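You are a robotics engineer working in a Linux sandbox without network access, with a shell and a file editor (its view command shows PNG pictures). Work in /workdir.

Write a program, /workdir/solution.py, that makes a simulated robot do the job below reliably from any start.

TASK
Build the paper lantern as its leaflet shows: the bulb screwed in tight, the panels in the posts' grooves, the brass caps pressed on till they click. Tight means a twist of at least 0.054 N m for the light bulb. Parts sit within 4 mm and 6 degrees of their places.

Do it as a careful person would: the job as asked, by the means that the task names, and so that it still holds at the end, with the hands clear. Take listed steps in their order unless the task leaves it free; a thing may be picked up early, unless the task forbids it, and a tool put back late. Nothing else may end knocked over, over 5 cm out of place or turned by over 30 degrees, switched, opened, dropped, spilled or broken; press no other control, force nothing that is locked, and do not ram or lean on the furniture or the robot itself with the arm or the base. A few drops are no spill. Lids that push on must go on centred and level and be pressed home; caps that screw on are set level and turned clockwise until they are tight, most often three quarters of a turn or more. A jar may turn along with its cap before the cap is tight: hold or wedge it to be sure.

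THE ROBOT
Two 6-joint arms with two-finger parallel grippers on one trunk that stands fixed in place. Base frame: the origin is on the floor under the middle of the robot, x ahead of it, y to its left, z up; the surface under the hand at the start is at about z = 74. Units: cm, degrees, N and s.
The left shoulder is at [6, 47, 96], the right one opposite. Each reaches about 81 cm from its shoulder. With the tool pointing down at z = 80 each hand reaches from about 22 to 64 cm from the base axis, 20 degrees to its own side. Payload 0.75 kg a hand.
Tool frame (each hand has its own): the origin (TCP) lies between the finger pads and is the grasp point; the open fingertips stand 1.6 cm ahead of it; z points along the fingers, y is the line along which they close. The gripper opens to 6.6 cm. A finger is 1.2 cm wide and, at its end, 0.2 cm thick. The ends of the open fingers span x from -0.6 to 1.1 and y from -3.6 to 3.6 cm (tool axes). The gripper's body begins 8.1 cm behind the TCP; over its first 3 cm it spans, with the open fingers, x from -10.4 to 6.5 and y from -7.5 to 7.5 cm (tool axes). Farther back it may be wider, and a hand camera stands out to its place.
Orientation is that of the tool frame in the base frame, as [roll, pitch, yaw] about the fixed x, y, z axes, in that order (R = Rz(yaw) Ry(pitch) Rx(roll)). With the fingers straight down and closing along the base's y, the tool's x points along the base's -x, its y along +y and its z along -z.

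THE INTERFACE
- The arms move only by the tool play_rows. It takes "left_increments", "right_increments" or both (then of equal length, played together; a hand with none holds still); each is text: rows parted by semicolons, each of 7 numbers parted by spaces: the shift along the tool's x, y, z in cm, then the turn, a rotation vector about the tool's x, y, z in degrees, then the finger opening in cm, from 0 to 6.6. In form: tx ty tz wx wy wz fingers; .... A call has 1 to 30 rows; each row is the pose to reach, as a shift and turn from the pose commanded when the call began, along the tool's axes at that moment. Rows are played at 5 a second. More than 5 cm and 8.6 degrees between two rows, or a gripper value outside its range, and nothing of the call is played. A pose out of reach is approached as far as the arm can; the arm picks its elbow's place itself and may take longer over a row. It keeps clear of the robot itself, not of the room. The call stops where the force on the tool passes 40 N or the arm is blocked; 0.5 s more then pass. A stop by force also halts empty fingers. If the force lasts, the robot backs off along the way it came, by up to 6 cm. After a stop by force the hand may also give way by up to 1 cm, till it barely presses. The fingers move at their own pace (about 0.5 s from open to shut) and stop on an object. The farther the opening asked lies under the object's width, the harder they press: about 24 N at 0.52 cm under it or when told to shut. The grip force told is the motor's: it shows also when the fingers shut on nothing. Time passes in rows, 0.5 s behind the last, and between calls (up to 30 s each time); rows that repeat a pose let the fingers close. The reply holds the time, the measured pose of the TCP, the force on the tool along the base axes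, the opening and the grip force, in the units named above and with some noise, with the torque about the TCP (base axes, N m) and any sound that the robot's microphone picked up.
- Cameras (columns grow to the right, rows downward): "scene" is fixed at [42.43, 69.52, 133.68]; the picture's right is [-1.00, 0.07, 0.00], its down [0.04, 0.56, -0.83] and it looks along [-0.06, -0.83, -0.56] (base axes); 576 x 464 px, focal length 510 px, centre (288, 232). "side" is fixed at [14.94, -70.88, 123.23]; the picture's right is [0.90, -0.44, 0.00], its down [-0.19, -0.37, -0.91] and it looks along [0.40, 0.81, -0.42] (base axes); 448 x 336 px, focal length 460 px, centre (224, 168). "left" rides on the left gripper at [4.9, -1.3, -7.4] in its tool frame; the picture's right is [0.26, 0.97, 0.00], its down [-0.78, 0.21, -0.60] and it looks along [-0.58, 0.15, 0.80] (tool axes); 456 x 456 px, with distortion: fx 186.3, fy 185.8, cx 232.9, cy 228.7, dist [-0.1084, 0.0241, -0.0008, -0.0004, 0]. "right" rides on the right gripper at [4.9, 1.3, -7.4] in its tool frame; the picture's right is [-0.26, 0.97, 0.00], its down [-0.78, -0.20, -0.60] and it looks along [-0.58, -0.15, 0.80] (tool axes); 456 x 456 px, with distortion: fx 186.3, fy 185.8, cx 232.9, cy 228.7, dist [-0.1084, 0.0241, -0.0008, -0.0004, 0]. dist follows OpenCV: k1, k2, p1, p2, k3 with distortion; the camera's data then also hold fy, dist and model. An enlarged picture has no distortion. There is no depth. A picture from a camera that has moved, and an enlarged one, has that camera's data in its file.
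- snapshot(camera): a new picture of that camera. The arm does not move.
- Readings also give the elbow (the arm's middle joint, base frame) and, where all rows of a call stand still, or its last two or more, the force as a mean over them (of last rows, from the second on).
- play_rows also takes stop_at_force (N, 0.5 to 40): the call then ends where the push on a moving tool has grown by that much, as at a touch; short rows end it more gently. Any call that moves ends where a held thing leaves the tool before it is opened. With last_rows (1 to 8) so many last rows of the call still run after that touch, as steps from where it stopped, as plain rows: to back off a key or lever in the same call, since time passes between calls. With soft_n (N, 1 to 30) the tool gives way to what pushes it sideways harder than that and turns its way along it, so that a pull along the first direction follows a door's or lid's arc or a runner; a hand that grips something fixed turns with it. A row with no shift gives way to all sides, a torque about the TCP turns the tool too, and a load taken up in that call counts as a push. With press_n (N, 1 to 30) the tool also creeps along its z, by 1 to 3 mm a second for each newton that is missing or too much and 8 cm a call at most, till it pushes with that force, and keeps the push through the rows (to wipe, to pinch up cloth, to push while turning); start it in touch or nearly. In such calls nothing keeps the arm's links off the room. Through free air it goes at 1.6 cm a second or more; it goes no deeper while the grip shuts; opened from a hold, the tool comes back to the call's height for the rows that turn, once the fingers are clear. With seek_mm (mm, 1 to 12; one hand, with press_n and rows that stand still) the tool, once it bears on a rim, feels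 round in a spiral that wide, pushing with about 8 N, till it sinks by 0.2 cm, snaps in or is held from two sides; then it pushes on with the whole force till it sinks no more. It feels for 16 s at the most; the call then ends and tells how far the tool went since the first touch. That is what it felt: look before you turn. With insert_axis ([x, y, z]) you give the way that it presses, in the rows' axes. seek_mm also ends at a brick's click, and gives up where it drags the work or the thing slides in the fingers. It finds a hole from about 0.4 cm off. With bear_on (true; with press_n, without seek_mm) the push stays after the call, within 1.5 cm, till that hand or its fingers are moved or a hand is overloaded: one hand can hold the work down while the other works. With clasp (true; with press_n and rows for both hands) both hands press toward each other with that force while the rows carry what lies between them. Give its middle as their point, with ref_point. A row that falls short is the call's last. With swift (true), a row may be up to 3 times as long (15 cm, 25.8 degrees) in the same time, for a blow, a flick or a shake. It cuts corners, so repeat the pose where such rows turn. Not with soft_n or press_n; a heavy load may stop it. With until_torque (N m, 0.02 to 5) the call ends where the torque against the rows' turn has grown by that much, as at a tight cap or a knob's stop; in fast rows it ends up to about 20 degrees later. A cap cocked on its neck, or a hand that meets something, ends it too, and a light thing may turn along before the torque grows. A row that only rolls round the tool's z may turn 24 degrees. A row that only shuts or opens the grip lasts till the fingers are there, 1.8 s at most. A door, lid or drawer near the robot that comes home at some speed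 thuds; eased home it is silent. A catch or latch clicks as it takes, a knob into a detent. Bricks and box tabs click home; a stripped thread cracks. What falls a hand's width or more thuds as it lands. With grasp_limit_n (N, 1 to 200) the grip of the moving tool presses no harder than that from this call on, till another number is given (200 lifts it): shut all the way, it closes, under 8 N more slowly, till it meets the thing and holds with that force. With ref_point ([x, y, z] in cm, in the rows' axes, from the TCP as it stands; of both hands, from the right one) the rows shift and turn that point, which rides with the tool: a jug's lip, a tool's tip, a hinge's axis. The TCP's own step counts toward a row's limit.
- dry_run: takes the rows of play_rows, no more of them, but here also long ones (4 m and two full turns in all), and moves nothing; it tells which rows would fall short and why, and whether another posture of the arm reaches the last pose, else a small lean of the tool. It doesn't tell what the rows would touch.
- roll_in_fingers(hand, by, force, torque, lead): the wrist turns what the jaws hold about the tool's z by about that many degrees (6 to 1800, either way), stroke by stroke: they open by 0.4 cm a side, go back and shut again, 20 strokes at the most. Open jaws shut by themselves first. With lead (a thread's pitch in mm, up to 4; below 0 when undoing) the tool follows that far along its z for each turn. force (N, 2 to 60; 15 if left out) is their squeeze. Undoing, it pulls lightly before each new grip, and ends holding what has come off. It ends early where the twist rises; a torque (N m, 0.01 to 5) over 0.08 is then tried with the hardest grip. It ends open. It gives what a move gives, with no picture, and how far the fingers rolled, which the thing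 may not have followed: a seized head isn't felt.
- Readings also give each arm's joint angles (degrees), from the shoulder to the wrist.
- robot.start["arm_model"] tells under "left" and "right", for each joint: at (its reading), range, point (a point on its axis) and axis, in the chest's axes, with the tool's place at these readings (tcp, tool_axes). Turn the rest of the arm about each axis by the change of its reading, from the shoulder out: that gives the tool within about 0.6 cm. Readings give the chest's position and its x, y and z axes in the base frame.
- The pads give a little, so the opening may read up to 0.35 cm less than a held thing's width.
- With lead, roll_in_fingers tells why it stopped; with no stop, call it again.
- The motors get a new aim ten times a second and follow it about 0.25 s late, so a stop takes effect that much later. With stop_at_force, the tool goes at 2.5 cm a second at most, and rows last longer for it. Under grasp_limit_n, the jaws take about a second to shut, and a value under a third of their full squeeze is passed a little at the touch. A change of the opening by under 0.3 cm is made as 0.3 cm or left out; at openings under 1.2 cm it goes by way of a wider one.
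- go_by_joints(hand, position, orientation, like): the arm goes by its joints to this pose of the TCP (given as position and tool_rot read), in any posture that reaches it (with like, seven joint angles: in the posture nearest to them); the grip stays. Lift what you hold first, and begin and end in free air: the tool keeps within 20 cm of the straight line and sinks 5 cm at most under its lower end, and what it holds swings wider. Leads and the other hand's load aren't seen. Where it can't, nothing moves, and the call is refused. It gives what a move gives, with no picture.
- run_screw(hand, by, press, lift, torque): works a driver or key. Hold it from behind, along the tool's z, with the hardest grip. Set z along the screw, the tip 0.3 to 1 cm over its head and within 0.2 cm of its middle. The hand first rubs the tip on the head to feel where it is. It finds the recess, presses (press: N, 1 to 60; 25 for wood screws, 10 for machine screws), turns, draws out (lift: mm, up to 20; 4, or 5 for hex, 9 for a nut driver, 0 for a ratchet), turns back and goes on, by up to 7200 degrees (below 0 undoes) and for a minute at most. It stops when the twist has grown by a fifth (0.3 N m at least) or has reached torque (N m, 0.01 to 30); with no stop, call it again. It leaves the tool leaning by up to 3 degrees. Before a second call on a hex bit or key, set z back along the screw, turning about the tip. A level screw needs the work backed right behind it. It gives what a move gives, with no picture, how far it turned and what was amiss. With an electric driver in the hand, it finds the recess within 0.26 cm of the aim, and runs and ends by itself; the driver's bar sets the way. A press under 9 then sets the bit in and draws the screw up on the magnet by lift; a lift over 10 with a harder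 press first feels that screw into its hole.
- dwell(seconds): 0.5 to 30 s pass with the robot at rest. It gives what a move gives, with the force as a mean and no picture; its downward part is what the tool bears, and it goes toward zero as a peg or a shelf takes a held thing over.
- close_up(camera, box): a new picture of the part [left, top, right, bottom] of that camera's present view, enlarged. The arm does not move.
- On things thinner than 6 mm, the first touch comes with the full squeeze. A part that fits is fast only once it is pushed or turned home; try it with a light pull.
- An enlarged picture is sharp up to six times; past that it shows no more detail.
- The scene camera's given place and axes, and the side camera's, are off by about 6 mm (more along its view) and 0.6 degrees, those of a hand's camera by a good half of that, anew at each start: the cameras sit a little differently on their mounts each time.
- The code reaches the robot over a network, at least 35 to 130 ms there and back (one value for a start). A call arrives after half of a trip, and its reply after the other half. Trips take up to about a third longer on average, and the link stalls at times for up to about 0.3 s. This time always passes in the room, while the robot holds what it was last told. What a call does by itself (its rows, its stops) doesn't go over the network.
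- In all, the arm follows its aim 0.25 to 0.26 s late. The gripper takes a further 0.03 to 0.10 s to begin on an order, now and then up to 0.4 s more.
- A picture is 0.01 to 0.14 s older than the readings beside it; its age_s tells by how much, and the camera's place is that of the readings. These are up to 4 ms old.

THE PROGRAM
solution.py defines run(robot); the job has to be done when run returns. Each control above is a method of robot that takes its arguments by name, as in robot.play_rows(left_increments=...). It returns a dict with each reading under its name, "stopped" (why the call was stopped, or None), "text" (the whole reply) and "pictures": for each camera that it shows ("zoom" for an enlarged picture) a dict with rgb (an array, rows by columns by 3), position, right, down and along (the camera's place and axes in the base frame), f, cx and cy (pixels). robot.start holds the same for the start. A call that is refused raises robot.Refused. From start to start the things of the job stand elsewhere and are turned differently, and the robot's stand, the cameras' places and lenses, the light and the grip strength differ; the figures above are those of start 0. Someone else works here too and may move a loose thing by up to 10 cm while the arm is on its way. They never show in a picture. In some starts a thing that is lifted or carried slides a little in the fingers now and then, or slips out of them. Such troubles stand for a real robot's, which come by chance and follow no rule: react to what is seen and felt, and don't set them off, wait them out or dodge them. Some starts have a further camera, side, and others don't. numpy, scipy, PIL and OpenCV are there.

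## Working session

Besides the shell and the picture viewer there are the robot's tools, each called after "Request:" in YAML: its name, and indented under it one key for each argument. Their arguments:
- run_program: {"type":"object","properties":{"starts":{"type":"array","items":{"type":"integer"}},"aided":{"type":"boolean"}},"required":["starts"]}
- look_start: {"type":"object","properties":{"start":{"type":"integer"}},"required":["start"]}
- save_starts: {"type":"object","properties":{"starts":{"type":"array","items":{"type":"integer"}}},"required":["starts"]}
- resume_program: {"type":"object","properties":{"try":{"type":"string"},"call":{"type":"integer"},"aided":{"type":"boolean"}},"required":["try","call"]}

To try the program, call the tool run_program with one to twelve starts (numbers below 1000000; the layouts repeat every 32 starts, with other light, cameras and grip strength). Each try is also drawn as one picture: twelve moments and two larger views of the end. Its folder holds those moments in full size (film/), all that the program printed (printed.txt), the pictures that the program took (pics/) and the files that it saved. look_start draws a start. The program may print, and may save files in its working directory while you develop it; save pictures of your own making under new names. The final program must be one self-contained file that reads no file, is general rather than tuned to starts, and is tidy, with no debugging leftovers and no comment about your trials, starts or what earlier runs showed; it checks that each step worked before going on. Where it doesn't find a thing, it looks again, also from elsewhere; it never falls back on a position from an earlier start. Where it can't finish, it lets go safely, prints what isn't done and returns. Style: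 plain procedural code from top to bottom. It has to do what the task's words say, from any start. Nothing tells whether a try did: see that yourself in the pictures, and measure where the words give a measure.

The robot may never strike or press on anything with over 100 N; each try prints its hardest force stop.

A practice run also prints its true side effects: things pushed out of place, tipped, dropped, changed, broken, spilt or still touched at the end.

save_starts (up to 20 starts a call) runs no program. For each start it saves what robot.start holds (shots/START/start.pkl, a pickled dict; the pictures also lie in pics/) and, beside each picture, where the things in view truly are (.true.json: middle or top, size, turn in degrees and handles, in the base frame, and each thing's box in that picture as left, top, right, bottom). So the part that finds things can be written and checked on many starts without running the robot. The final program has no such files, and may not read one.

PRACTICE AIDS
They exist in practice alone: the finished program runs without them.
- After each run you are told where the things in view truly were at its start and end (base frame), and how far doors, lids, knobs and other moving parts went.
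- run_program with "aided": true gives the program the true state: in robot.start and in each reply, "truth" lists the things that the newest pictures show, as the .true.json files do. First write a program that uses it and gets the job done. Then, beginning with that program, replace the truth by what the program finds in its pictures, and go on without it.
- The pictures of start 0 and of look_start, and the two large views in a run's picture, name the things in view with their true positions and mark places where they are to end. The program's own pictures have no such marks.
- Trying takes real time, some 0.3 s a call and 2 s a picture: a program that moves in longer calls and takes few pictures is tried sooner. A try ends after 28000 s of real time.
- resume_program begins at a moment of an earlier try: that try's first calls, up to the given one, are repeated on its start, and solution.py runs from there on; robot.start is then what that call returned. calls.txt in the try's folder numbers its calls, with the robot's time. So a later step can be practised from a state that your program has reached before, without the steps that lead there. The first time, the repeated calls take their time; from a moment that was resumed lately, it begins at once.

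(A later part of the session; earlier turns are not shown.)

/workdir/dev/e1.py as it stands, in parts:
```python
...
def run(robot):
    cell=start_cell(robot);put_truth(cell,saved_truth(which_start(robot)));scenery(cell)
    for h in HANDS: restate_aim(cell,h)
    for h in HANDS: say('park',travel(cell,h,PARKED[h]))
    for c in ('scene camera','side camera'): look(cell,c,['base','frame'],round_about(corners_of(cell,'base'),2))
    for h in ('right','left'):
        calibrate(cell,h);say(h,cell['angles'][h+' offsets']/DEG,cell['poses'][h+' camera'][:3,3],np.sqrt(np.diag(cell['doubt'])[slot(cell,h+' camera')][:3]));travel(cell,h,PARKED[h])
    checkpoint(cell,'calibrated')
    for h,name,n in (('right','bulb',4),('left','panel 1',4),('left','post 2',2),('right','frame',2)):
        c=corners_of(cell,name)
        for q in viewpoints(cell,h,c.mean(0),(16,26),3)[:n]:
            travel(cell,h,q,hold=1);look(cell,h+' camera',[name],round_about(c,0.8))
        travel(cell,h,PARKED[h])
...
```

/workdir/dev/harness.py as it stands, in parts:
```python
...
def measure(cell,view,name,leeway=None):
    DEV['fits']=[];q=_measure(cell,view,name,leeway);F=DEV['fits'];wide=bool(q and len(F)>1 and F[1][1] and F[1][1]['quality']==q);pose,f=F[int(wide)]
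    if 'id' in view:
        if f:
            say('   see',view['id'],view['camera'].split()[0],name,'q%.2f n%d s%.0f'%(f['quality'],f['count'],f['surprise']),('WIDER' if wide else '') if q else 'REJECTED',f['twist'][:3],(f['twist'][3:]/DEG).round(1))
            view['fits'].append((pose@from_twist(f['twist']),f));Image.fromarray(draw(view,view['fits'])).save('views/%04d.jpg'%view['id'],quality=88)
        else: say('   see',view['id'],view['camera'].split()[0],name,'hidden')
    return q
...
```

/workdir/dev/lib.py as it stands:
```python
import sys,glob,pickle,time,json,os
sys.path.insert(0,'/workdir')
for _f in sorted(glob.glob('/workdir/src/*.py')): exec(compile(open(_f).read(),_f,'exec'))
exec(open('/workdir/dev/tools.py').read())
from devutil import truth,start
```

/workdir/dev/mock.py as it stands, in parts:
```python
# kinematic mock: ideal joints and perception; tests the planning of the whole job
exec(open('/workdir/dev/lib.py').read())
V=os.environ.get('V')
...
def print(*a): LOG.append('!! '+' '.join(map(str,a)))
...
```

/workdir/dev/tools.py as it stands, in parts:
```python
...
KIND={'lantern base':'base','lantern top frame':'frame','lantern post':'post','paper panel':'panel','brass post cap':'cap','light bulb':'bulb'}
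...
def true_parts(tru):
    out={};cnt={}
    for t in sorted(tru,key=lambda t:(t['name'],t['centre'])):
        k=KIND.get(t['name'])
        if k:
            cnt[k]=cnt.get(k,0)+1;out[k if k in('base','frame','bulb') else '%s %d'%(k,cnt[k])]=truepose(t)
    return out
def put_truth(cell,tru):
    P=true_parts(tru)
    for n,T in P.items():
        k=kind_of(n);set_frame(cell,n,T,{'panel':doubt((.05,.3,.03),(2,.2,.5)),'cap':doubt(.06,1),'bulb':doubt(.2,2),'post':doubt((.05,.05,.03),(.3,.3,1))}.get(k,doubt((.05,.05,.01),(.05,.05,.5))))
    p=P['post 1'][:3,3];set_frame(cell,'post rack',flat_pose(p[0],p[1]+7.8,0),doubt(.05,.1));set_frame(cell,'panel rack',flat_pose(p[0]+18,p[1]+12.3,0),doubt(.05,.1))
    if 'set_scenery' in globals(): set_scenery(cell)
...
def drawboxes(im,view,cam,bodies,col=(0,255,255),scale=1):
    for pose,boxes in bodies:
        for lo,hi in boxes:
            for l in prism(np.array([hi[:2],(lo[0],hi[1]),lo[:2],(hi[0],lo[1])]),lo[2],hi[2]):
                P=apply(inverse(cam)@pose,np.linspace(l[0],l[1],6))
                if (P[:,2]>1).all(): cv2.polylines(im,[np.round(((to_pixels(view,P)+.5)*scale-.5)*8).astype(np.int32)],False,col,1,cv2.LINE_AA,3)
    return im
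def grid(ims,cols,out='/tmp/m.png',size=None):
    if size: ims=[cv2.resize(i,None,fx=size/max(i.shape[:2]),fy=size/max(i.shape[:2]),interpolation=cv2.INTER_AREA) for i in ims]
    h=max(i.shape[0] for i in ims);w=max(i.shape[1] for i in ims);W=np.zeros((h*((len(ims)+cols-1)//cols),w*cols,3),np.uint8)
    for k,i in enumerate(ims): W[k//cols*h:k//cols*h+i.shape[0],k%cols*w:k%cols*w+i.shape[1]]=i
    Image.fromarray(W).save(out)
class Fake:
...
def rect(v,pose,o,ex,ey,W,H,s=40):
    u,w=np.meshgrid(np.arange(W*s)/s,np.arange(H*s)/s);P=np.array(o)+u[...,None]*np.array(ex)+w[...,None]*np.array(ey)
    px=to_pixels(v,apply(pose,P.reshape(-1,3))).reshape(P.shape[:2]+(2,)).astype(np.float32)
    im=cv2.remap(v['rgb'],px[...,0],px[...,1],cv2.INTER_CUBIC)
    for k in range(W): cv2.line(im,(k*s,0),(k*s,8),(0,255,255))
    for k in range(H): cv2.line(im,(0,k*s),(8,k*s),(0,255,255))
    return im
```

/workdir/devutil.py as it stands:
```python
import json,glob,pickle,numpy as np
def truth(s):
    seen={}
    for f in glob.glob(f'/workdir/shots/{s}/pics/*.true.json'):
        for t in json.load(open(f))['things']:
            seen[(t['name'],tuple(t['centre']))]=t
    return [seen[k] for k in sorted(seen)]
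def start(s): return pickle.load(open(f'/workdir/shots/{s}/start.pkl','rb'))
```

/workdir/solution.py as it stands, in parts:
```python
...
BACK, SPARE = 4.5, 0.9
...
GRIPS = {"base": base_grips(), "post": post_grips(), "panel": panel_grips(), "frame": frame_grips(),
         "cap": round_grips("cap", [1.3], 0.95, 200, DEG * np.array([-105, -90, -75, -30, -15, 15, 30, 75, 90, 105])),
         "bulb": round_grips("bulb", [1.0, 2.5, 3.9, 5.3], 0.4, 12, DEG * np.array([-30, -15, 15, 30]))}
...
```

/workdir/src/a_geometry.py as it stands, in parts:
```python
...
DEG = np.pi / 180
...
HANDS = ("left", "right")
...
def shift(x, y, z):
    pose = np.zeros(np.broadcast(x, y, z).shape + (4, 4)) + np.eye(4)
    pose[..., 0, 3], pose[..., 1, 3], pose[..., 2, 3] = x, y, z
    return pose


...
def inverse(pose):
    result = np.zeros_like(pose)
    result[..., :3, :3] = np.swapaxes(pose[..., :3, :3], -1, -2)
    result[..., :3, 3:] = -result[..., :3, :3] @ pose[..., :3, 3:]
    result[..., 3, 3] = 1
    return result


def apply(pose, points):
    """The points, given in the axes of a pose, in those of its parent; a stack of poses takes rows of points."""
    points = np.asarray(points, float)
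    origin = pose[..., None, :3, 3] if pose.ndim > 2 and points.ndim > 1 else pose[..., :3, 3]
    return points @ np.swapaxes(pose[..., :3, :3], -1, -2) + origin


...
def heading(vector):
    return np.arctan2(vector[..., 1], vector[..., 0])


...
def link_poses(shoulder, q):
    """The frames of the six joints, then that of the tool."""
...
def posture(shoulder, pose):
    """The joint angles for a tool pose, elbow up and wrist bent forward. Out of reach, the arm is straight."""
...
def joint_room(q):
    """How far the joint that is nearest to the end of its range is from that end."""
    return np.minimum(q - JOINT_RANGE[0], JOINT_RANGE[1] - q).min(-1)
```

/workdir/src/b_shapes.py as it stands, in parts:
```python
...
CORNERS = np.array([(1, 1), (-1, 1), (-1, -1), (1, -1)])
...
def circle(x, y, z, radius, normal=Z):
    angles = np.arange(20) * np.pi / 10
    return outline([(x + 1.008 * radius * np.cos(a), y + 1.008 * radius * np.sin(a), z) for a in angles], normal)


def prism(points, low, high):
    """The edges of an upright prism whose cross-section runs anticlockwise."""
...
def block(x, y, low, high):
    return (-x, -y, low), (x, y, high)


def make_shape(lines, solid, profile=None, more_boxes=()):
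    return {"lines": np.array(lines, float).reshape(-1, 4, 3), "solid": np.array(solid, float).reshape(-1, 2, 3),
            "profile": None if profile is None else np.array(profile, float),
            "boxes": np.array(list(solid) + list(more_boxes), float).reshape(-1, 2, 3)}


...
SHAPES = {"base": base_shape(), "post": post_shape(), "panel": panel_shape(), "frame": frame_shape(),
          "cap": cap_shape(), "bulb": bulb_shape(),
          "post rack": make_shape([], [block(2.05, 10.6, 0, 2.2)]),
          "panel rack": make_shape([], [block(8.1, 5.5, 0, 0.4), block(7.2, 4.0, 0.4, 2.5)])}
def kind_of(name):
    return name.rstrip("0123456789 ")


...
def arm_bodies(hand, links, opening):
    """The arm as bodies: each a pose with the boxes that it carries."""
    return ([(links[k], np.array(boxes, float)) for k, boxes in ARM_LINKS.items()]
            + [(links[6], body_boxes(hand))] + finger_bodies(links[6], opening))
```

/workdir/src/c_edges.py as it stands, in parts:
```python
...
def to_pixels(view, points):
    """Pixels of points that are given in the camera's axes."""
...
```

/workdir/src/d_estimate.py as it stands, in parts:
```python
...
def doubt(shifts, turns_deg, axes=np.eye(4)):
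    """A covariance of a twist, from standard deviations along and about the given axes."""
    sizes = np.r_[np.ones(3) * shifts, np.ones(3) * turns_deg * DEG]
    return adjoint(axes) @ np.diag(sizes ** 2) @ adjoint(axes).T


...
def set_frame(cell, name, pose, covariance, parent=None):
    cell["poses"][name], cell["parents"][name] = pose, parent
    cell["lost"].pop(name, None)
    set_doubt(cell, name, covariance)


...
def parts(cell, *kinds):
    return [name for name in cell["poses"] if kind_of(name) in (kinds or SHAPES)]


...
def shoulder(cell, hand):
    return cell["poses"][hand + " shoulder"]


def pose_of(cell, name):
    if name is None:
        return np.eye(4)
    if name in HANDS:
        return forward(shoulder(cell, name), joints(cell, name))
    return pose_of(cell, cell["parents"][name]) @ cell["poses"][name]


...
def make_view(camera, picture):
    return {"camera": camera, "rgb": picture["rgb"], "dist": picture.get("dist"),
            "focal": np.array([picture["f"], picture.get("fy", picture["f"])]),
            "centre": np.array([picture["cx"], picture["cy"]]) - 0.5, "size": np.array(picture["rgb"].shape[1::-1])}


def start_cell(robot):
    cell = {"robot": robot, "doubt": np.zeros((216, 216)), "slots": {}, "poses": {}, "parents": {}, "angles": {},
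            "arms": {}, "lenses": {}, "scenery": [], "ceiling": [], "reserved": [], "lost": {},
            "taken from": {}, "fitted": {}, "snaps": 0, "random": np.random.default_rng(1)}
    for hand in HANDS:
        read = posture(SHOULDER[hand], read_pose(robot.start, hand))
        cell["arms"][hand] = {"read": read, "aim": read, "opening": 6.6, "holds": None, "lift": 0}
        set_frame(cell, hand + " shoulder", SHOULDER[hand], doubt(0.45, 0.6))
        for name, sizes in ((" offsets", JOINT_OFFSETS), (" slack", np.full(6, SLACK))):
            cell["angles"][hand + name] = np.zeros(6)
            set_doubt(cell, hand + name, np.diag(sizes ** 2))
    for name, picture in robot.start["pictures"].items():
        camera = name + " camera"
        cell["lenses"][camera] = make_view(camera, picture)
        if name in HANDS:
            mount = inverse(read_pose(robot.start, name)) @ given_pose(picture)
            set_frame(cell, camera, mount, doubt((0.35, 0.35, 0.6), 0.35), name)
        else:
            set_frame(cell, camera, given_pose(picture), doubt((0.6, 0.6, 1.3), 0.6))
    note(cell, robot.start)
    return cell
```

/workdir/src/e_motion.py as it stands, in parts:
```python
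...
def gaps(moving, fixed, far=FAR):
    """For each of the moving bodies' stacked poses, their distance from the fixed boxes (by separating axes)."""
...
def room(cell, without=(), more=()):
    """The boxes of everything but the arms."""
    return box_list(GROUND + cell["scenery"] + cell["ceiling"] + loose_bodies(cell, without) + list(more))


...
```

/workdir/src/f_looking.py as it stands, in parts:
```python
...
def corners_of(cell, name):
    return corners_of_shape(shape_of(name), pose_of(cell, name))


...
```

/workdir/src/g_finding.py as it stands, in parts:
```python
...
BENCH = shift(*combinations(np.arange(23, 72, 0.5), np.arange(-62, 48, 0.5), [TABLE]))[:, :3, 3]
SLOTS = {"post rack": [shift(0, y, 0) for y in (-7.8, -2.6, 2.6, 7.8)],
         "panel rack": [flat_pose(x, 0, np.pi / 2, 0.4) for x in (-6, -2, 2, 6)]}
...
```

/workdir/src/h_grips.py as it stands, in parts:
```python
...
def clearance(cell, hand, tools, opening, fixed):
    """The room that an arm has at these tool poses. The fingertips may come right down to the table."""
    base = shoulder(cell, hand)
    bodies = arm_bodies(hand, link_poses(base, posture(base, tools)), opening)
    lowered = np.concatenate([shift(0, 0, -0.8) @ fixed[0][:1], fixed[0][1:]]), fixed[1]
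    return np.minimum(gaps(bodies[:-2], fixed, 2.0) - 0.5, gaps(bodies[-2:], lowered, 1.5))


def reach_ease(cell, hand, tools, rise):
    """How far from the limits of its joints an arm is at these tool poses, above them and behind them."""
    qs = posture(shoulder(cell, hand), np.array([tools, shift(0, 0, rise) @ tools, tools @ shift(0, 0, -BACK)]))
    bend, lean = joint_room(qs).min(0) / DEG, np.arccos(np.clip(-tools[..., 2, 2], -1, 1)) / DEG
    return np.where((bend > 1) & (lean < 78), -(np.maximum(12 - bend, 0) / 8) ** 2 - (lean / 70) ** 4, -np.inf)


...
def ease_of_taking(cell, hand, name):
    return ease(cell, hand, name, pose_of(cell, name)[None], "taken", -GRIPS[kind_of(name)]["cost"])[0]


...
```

```bash
cd /workdir && cat > /tmp/v1.py <<'EOF'
exec(open('/workdir/dev/lib.py').read())
ims=[]
for s in map(int,sys.argv[1:]):
    st=start(s);cell=start_cell(Fake(st));put_truth(cell,truth(s))
    cam='scene camera';v=make_view(cam,st['pictures']['scene'])
    im=cv2.resize(v['rgb'],None,fx=2,fy=2,interpolation=cv2.INTER_CUBIC)
    drawboxes(im,v,pose_of(cell,cam),cell['scenery'][2:],scale=2)
    px=to_pixels(v,apply(inverse(pose_of(cell,cam)),corners_of(cell,'bulb').mean(0)))*2
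    x,y=np.clip(px.astype(int),(300,250),(1152-300,928-250));im=im[y-250:y+250,x-300:x+300].copy();cv2.putText(im,str(s),(5,25),0,1,(255,255,0),2);ims.append(im)
grid(ims,3)
EOF
OMP_NUM_THREADS=1 python3 /tmp/v1.py 4 5 6 11 13 2
```

```text
(no output)
```

View /tmp/m.png

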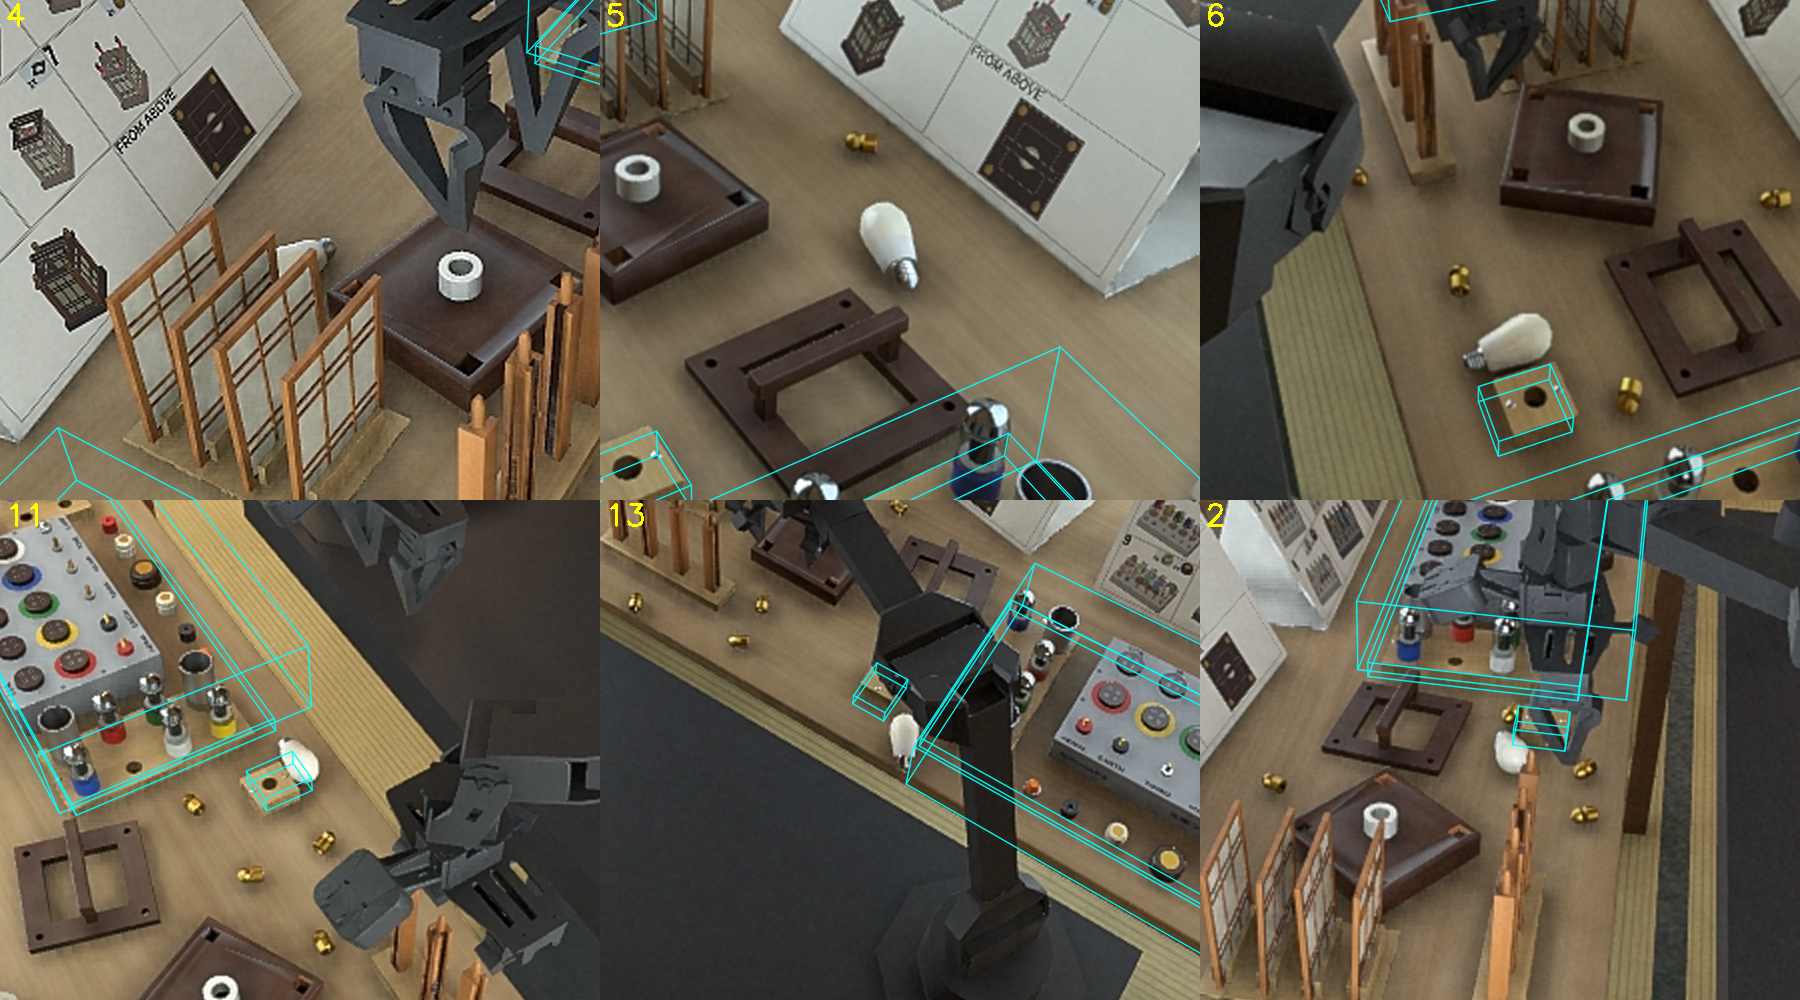

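```bash
cd /workdir && cat > /tmp/d1.py <<'EOF'
exec(open('/workdir/dev/lib.py').read())
def lean_of(T): return round(np.arccos(-T[2,2])/DEG*(1 if T[2,0]<=0 else -1)),round(heading(T[:3,2])/DEG)
def why(cell,name):
    G=GRIPS[kind_of(name)];P=pose_of(cell,name)
    for hand in HANDS:
        T=P@G['taken'];ok=(np.abs(T[:,2,1])<.12)&(T[:,2,2]<-.2)
        r=reach_ease(cell,hand,T,LIFT);ok2=ok&np.isfinite(r)
        q0=joint_room(posture(shoulder(cell,hand),T))/DEG
        e=ease_of_taking(cell,hand,name)
        print('  ',name,hand,'level',ok.sum(),'reach at',(ok&(q0>1)).sum(),'reach all',ok2.sum(),'free',np.isfinite(e).sum(),'best %.1f'%e.max(), lean_of(T[np.argmax(e)]))
        if ok2.any() and not np.isfinite(e).any():
            fixed=room(cell,[name]);idx=np.flatnonzero(ok2)
            c=clearance(cell,hand,T[idx],G['width'][idx]+SPARE,fixed)
            for i in np.argsort(-c)[:3]:
                t=T[idx[i]];b=arm_bodies(hand,link_poses(shoulder(cell,hand),posture(shoulder(cell,hand),t[None])),G['width'][idx[i]]+SPARE)
                D=[[gaps([bb],(fixed[0][k:k+1],fixed[1][k:k+1]))[0] for k in range(len(fixed[1]))] for bb in b];D=np.array(D);D[-2:,0]+=.8
                j,k=np.unravel_index(D.argmin(),D.shape)
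                print('       c %.2f'%c[i],lean_of(t),G['taken'][idx[i]][:3,3],'body',j,'box',fixed[0][k][:3,3],fixed[1][k])
for a in sys.argv[1:]:
    s,name=a.split(':');cell=start_cell(Fake(start(int(s))));put_truth(cell,truth(int(s)));print(a);why(cell,name.replace('_',' '))
EOF
OMP_NUM_THREADS=1 python3 /tmp/d1.py 4:bulb 5:bulb 6:bulb 11:bulb 13:bulb 2:cap_3 5:cap_4 1:panel_3 1:panel_4 12:panel_4
```

```text
4:bulb
   bulb left level 518 reach at 26 reach all 26 free 0 best -inf (151, 80)
       c -2.80 (31, -61) [-0.5   0.01  5.32] body 3 box [55.3 20.  81.1] [4.9  0.25 6.7 ]
       c -3.70 (-41, -64) [-0.03  0.25  1.43] body 3 box [55.3 20.  81.1] [4.9  0.25 6.7 ]
       c -3.75 (51, -66) [-0.46  0.1   1.17] body 3 box [55.3 20.  81.1] [4.9  0.25 6.7 ]
   bulb right level 518 reach at 0 reach all 0 free 0 best -inf (151, 80)
5:bulb
   bulb left level 518 reach at 0 reach all 0 free 0 best -inf (151, 75)
   bulb right level 518 reach at 19 reach all 15 free 0 best -inf (151, 75)
       c 0.09 (-30, 55) [-0.27  0.21  0.64] body 4 box [70.  0. 67.] [ 50.   120.     6.99]
       c -0.51 (-41, 64) [-0.2   0.12  2.06] body 3 box [ 42.5  -56.25  78.75] [16.   33.25  4.75]
       c -1.09 (-40, 52) [-0.2   0.23  0.6 ] body 3 box [ 50.4  -13.2   77.92] [5.74 0.61 0.7 ]
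6:bulb
   bulb left level 518 reach at 0 reach all 0 free 0 best -inf (151, 2)
   bulb right level 518 reach at 436 reach all 420 free 0 best -inf (151, 2)
       c 0.15 (41, 2) [-0.5   0.    1.06] body 5 box [ 35.5  -19.02  75.05] [2.9  2.27 1.05]
       c 0.14 (1, 2) [-0.34  0.    1.36] body 5 box [ 35.5  -19.02  75.05] [2.9  2.27 1.05]
       c 0.14 (-1, 2) [-0.45  0.    0.77] body 4 box [ 35.5  -19.02  75.05] [2.9  2.27 1.05]
11:bulb
   bulb left level 518 reach at 1 reach all 0 free 0 best -inf (151, 86)
   bulb right level 518 reach at 461 reach all 441 free 6 best -4.3 (9, -94)
13:bulb
   bulb left level 518 reach at 0 reach all 0 free 0 best -inf (151, 30)
   bulb right level 518 reach at 244 reach all 234 free 0 best -inf (151, 30)
       c -0.47 (-41, -114) [-0.03  0.25  4.33] body 5 box [ 44.5  -60.65  75.  ] [12.5  33.85  1.  ]
       c -0.55 (-21, -106) [-0.2   0.23  5.7 ] body 5 box [ 42.5  -61.25  78.75] [16.   33.25  4.75]
       c -0.58 (-31, -111) [-0.11  0.24  4.32] body 5 box [ 42.5  -61.25  78.75] [16.   33.25  4.75]
2:cap_3
   cap 3 left level 264 reach at 0 reach all 0 free 0 best -inf (140, 67)
   cap 3 right level 264 reach at 210 reach all 202 free 0 best -inf (140, 67)
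       c 0.13 (-10, -23) [-0.88  0.46  1.3 ] body 4 box [ 35.5  -19.02  75.05] [2.9  2.27 1.05]
       c 0.13 (-10, -23) [-0.88  0.46  1.3 ] body 4 box [ 35.5  -19.02  75.05] [2.9  2.27 1.05]
       c 0.12 (10, -23) [-0.99 -0.13  1.3 ] body 5 box [ 35.5  -19.02  75.05] [2.9  2.27 1.05]
5:cap_4
   cap 4 left level 264 reach at 0 reach all 0 free 0 best -inf (140, 142)
   cap 4 right level 264 reach at 0 reach all 0 free 0 best -inf (140, 142)
1:panel_3
   panel 3 left level 302 reach at 55 reach all 50 free 42 best -1.8 (50, -90)
   panel 3 right level 302 reach at 55 reach all 50 free 50 best -1.8 (50, 90)
1:panel_4
   panel 4 left level 302 reach at 0 reach all 0 free 0 best -inf (-60, 90)
   panel 4 right level 302 reach at 0 reach all 0 free 0 best -inf (-60, 90)
12:panel_4
   panel 4 left level 302 reach at 154 reach all 142 free 134 best -0.0 (-10, -90)
   panel 4 right level 302 reach at 0 reach all 0 free 0 best -inf (-60, 90)
```

```bash
cd /workdir && cat > /tmp/d2.py <<'EOF'
exec(open('/workdir/dev/lib.py').read())
for s in (0,1,5):
    m=start(s)['arm_model']
    for h in HANDS:
        J=m[h]['joints'] if isinstance(m[h],dict) and 'joints' in m[h] else m[h]
        print(s,h,[(j['range']) for j in J] if isinstance(J,list) else J)
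# scenery near the valve kit
for s in (0,4,13):
    P=true_parts(truth(s)); p=P['post 1'][:3,3]+(0,7.8,0)
    print(s)
    for t in truth(s):
        if t['name'] not in KIND:
            c=np.array(t['centre'])-p
            if -56<c[1]<45: print('    ',t['name'],c,t['size'],t.get('yaw'))
EOF
OMP_NUM_THREADS=1 python3 /tmp/d2.py
```

```text
0 left {'at': [40.26, 6.07, 0.0, 79.74, -0.05, 95.17, 40.1], 'range': [[-175.0, 175.0], [-104.0, 70.0], [0.0, 0.0], [2.0, 178.0], [-175.0, 175.0], [-105.0, 126.0], [-175.0, 175.0]], 'point': [[6.0, 47.0, -4.81], [6.0, 47.0, 0.0], [6.0, 47.0, 0.0], [12.94, 41.12, 29.2], [28.16, 28.23, 30.66], [35.77, 21.78, 31.39], [35.64, 21.91, 20.92]], 'axis': [[0.0, 0.0, -1.0], [0.6463, 0.7631, 0.0], [0.0, 0.0, 0.0], [0.6463, 0.7631, 0.0], [-0.761, 0.6446, -0.073], [0.6463, 0.7631, 0.0009], [0.0126, -0.0118, 0.9999]], 'slides': [False, False, False, False, False, False, False], 'tcp': [35.53, 22.02, 11.42], 'tool_axes': [[-0.9999, 0.0019, 0.0118], [0.002, 0.9999, 0.0118], [-0.0118, 0.0118, -0.9999]]}
0 right {'at': [54.73, 29.07, 0.0, 63.57, -0.06, 88.33, 54.55], 'range': [[-175.0, 175.0], [-104.0, 70.0], [0.0, 0.0], [2.0, 178.0], [-175.0, 175.0], [-105.0, 126.0], [-175.0, 175.0]], 'point': [[6.0, -47.0, -4.8], [6.0, -47.0, 0.0], [6.0, -47.0, 0.0], [17.42, -30.85, 23.33], [28.96, -14.54, 22.41], [34.73, -6.38, 21.94], [34.64, -6.54, 11.47]], 'axis': [[0.0, 0.0, 1.0], [-0.8164, 0.5775, 0.0], [0.0, 0.0, 0.0], [-0.8164, 0.5775, 0.0], [0.5768, 0.8156, -0.0461], [-0.8164, 0.5774, -0.0011], [-0.0089, -0.0146, -0.9999]], 'slides': [False, False, False, False, False, False, False], 'tcp': [34.56, -6.67, 1.97], 'tool_axes': [[-1.0, -0.0023, 0.0081], [-0.0025, 0.9999, -0.0145], [-0.0081, -0.0145, -0.9999]]}
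1 left {'at': [53.99, 26.14, 0.0, 60.01, -0.01, 94.88, 53.67], 'range': [[-175.0, 175.0], [-104.0, 70.0], [0.0, 0.0], [2.0, 178.0], [-175.0, 175.0], [-105.0, 126.0], [-175.0, 175.0]], 'point': [[6.0, 47.0, -4.81], [6.0, 47.0, 0.0], [6.0, 47.0, 0.0], [16.91, 31.98, 24.31], [28.65, 15.84, 25.65], [34.51, 7.77, 26.32], [34.4, 7.93, 15.85]], 'axis': [[0.0, 0.0, -1.0], [0.8089, 0.5879, 0.0], [0.0, 0.0, 0.0], [0.8089, 0.5879, 0.0], [-0.5866, 0.8071, -0.067], [0.8089, 0.588, 0.0001], [0.0106, -0.0147, 0.9998]], 'slides': [False, False, False, False, False, False, False], 'tcp': [34.31, 8.07, 6.35], 'tool_axes': [[-0.9999, 0.0046, 0.0098], [0.0048, 0.9999, 0.0147], [-0.0098, 0.0147, -0.9998]]}
1 right {'at': [39.4, 2.15, 0.0, 88.0, 0.1, 90.68, 39.29], 'range': [[-175.0, 175.0], [-104.0, 70.0], [0.0, 0.0], [2.0, 178.0], [-175.0, 175.0], [-105.0, 126.0], [-175.0, 175.0]], 'point': [[6.0, -47.0, -4.8], [6.0, -47.0, 0.0], [6.0, -47.0, 0.0], [11.47, -42.51, 29.76], [26.92, -29.81, 29.7], [34.65, -23.46, 29.68], [34.52, -23.55, 19.2]], 'axis': [[0.0, 0.0, 1.0], [-0.6348, 0.7727, 0.0], [0.0, 0.0, 0.0], [-0.6348, 0.7727, 0.0], [0.7727, 0.6348, -0.0027], [-0.6348, 0.7727, 0.0018], [-0.0123, -0.0078, -0.9999]], 'slides': [False, False, False, False, False, False, False], 'tcp': [34.41, -23.62, 9.7], 'tool_axes': [[-0.9999, -0.0012, 0.0115], [-0.0013, 1.0, -0.0078], [-0.0115, -0.0078, -0.9999]]}
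5 left {'at': [39.15, 1.31, 0.0, 86.74, -0.09, 92.9, 39.03], 'range': [[-175.0, 175.0], [-104.0, 70.0], [0.0, 0.0], [2.0, 178.0], [-175.0, 175.0], [-105.0, 126.0], [-175.0, 175.0]], 'point': [[6.0, 47.0, -4.8], [6.0, 47.0, 0.0], [6.0, 47.0, 0.0], [11.15, 42.81, 29.86], [26.65, 30.19, 30.54], [34.4, 23.88, 30.88], [34.28, 24.0, 20.4]], 'axis': [[0.0, 0.0, -1.0], [0.6313, 0.7756, 0.0], [0.0, 0.0, 0.0], [0.6313, 0.7756, 0.0], [-0.7751, 0.6309, -0.034], [0.6312, 0.7756, 0.0016], [0.0119, -0.0117, 0.9999]], 'slides': [False, False, False, False, False, False, False], 'tcp': [34.17, 24.11, 10.91], 'tool_axes': [[-0.9999, 0.0011, 0.0111], [0.0012, 0.9999, 0.0116], [-0.0111, 0.0117, -0.9999]]}
5 right {'at': [61.29, 21.44, 0.0, 59.26, 0.02, 100.3, 60.93], 'range': [[-175.0, 175.0], [-104.0, 70.0], [0.0, 0.0], [2.0, 178.0], [-175.0, 175.0], [-105.0, 126.0], [-175.0, 175.0]], 'point': [[6.0, -47.0, -4.81], [6.0, -47.0, 0.0], [6.0, -47.0, 0.0], [13.93, -32.52, 25.75], [23.41, -15.21, 28.98], [28.15, -6.55, 30.59], [28.06, -6.71, 20.12]], 'axis': [[0.0, 0.0, 1.0], [-0.8771, 0.4804, 0.0], [0.0, 0.0, 0.0], [-0.8771, 0.4804, 0.0], [0.4741, 0.8655, 0.1615], [-0.8771, 0.4803, 0.0003], [-0.0087, -0.0152, -0.9998]], 'slides': [False, False, False, False, False, False, False], 'tcp': [27.99, -6.86, 10.62], 'tool_axes': [[-1.0, -0.0056, 0.008], [-0.0057, 0.9999, -0.0151], [-0.0079, -0.0152, -0.9999]]}
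0
     yellow valve [  1.1 -44.8   4.2] [2.9, 2.9, 7.8] -90.0
4
     yellow valve [  1.1 -44.8   4.2] [2.9, 2.9, 7.8] -90.0
13
     carousel platter [14.  26.   2.3] [21.6, 20.9, 4.6] -90.0
```

```bash
cd /workdir && cat > /tmp/v2.py <<'EOF'
exec(open('/workdir/dev/lib.py').read())
ims=[]
for a in sys.argv[1:]:
    s,c=a.split(':');s=int(s)
    st=start(s);cell=start_cell(Fake(st));put_truth(cell,truth(s))
    cam=c+' camera'
    if c not in st['pictures']: continue
    v=make_view(cam,st['pictures'][c])
    for _ in range(2):
        for n in parts(cell,'base','frame','post','panel'): measure(cell,v,n)
    K=4
    im=cv2.resize(v['rgb'],None,fx=K,fy=K,interpolation=cv2.INTER_CUBIC)
    drawboxes(im,v,pose_of(cell,cam),cell['scenery'][2:],scale=K)
    px=to_pixels(v,apply(inverse(pose_of(cell,cam))@pose_of(cell,'post rack'),(3,-45,2)))*K
    x,y=np.clip(px.astype(int),(330,260),v['size']*K-(330,260));im=im[y-260:y+260,x-330:x+330].copy();cv2.putText(im,a,(5,25),0,1,(255,255,0),2);ims.append(im)
grid(ims,3)
EOF
OMP_NUM_THREADS=1 python3 /tmp/v2.py 0:scene 11:scene 13:scene 1:scene 7:scene 12:scene 3:scene 9:scene 14:scene
```

```text
(no output)
```

View /tmp/m.png

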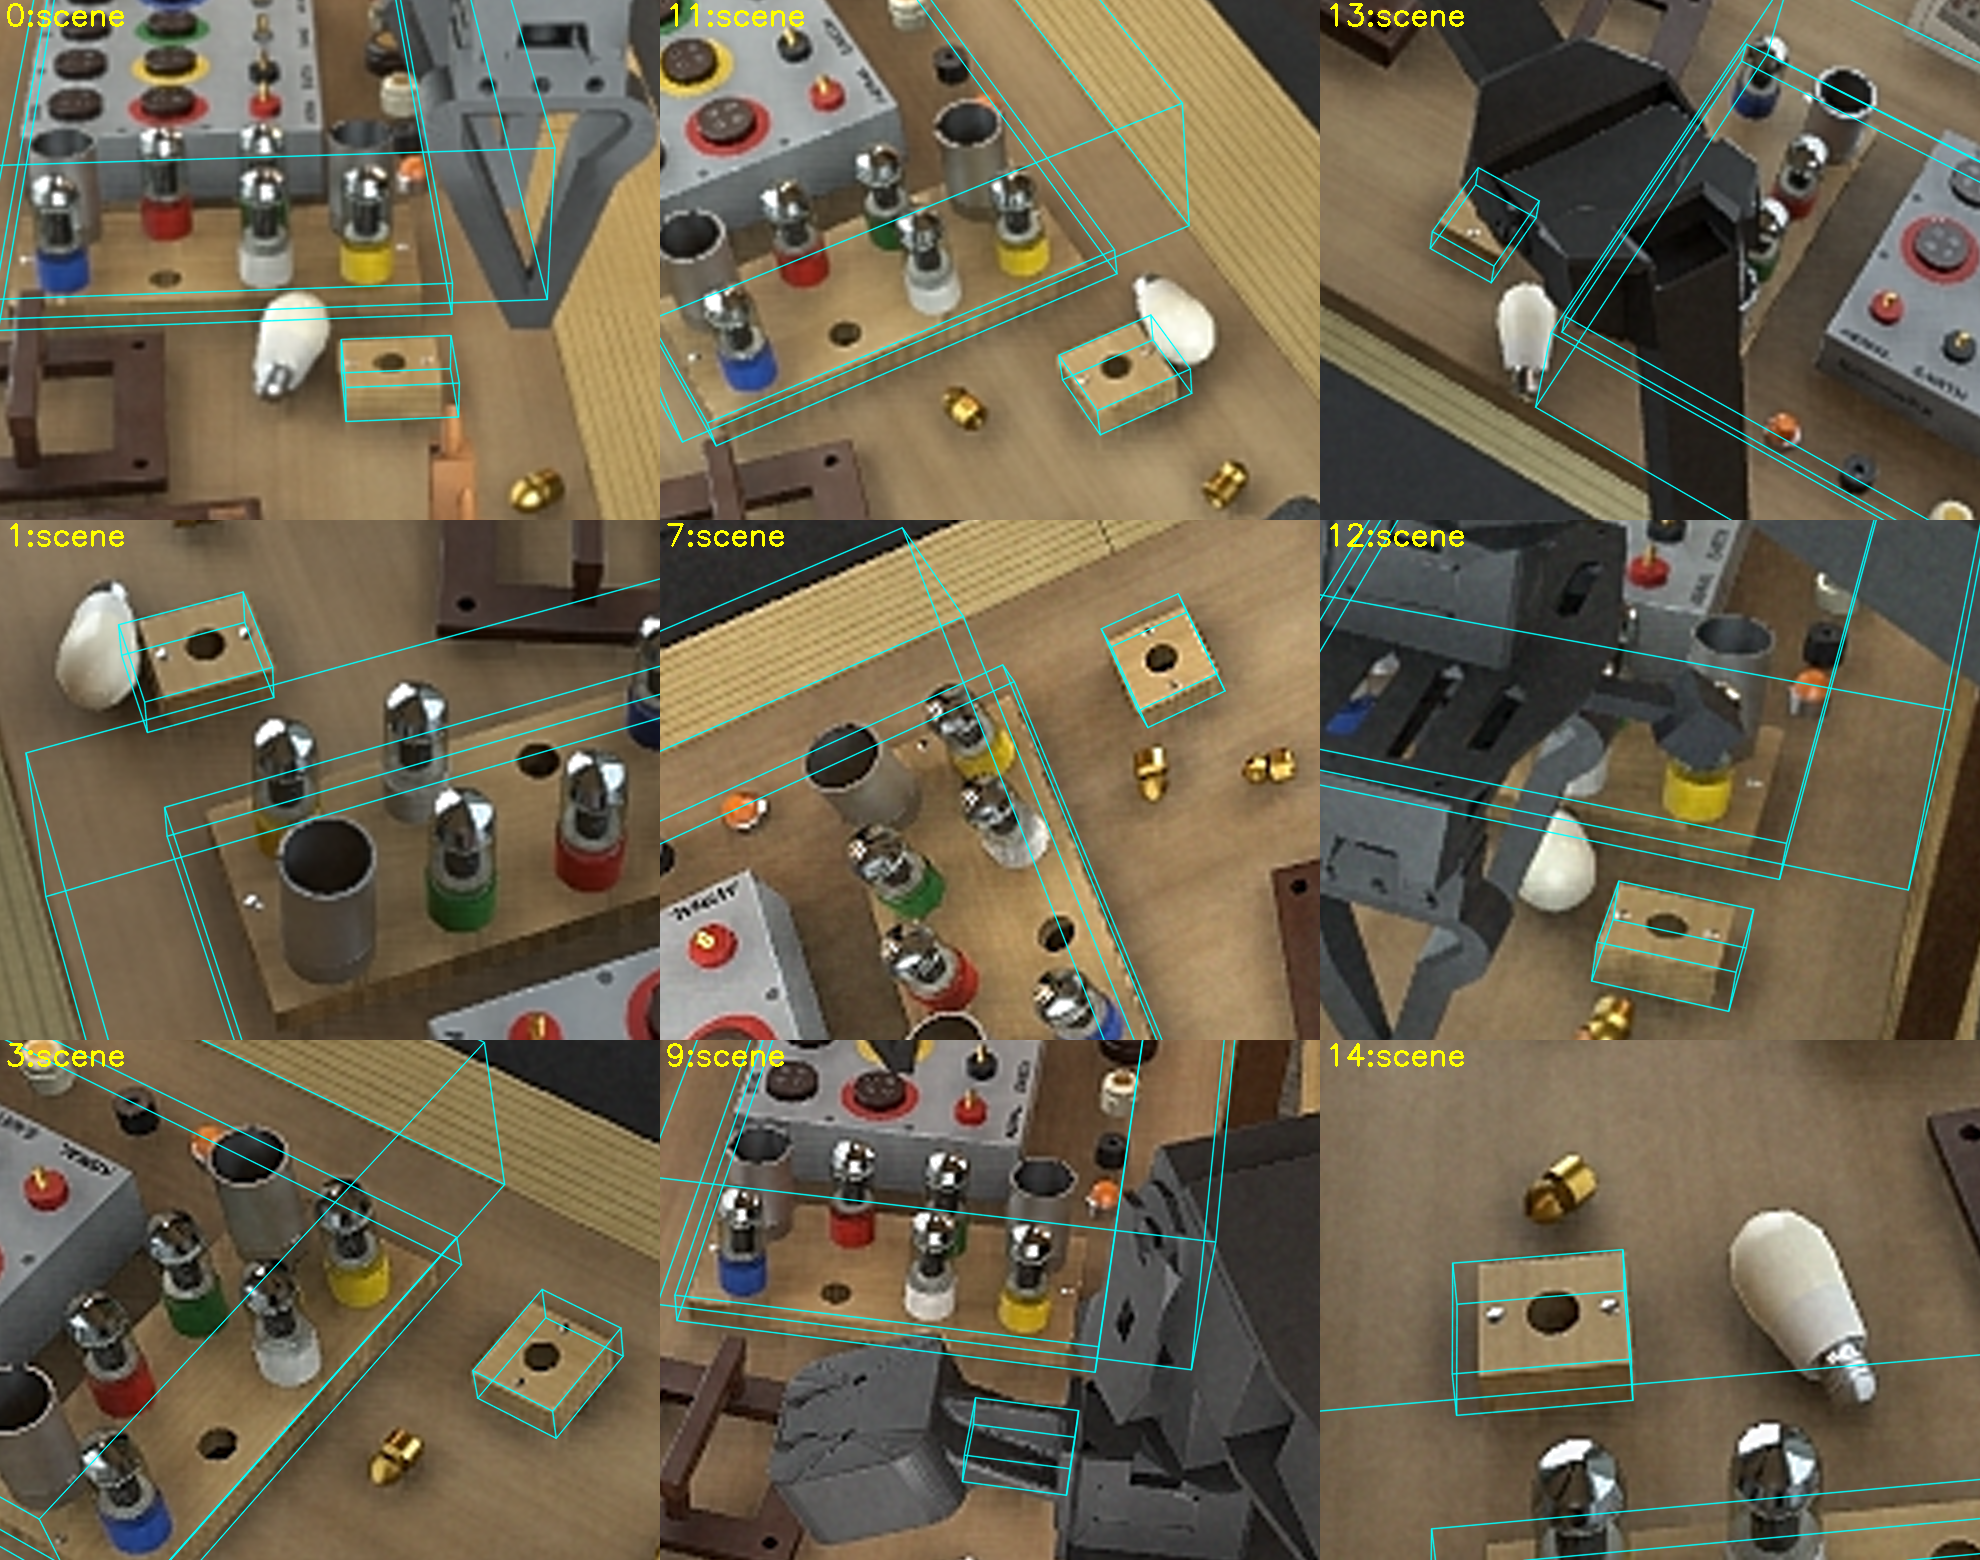

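```bash
cd /workdir && cat > /tmp/v3.py <<'EOF'
exec(open('/workdir/dev/lib.py').read())
SHAPES['stand']=make_shape(prism(CORNERS*(2.6,2.2),0,2.1)+circle(0,0,2.1,.85),[block(2.6,2.2,0,2.1)])
ims=[]
for s in range(16):
    st=start(s);cell=start_cell(Fake(st));put_truth(cell,truth(s))
    for c in ('scene','side','right'):
        if c not in st['pictures']: continue
        cam=c+' camera';v=make_view(cam,st['pictures'][c]);qs=[]
        for _ in range(2):
            qs=[measure(cell,v,n) for n in parts(cell,'base','frame','post','panel','cap')]
        set_frame(cell,'stand',shift(.2,-34.5,0),doubt((.4,.4,.05),(.1,.1,1)),'post rack')
        q=measure(cell,v,'stand')
        if q and q>.6:
            print(s,c,'%.2f'%q,cell['poses']['stand'][:3,3])
            ims.append(rect(v,inverse(pose_of(cell,cam))@pose_of(cell,'post rack'),(-5,-30,2.1),(1,0,0),(0,-1,0),10,16,24))
        del cell['poses']['stand']
grid(ims[:16],8)
EOF
OMP_NUM_THREADS=1 python3 /tmp/v3.py
```

```text
0 scene 0.87 [  0.51 -34.38  -0.  ]
0 side 0.77 [  0.51 -34.72  -0.  ]
0 right 0.77 [  0.23 -33.4   -0.02]
1 scene 0.84 [  0.43 -34.61  -0.  ]
1 side 0.87 [  0.55 -34.58  -0.  ]
1 right 0.87 [  0.39 -34.49   0.  ]
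2 side 0.84 [  0.45 -34.62   0.  ]
2 right 0.76 [  0.46 -34.54  -0.  ]
3 scene 0.69 [  0.5 -34.5  -0. ]
3 side 0.82 [  0.26 -34.46  -0.01]
3 right 0.78 [  0.31 -34.5   -0.01]
4 side 0.68 [  0.48 -34.65  -0.  ]
4 right 0.73 [  0.44 -34.49  -0.01]
5 scene 0.66 [  1.48 -34.35   0.01]
5 side 0.68 [  0.36 -34.57   0.  ]
5 right 0.76 [  0.39 -34.41  -0.  ]
6 scene 0.75 [  0.49 -34.62  -0.  ]
6 side 0.91 [  0.2  -34.57   0.  ]
6 right 0.66 [  0.48 -34.56   0.  ]
7 scene 0.81 [  0.5  -34.52  -0.  ]
7 side 0.80 [  0.53 -34.36  -0.  ]
7 right 0.75 [  0.42 -34.46  -0.01]
8 scene 0.81 [  0.51 -34.7   -0.  ]
8 side 0.80 [  0.51 -34.68  -0.01]
8 right 0.74 [  0.42 -34.6   -0.01]
9 side 0.84 [  0.49 -34.65  -0.01]
9 right 0.77 [  0.62 -34.65  -0.  ]
10 scene 0.76 [  0.48 -34.61  -0.  ]
10 right 0.79 [  0.35 -34.49  -0.01]
11 scene 0.73 [  0.47 -34.48  -0.  ]
11 right 0.74 [  0.32 -34.61  -0.  ]
12 scene 0.89 [  1.84 -34.67   0.01]
12 side 0.63 [  0.54 -34.46   0.  ]
12 right 0.83 [  0.37 -34.5   -0.  ]
13 side 0.84 [  0.23 -34.66   0.  ]
13 right 0.78 [  0.4  -34.46  -0.  ]
14 scene 0.74 [  0.42 -34.64  -0.  ]
14 right 0.82 [  0.4  -34.48  -0.  ]
15 scene 0.85 [  0.53 -34.61  -0.  ]
15 side 0.75 [  0.49 -34.66  -0.  ]
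15 right 0.75 [  0.39 -34.59  -0.01]
```

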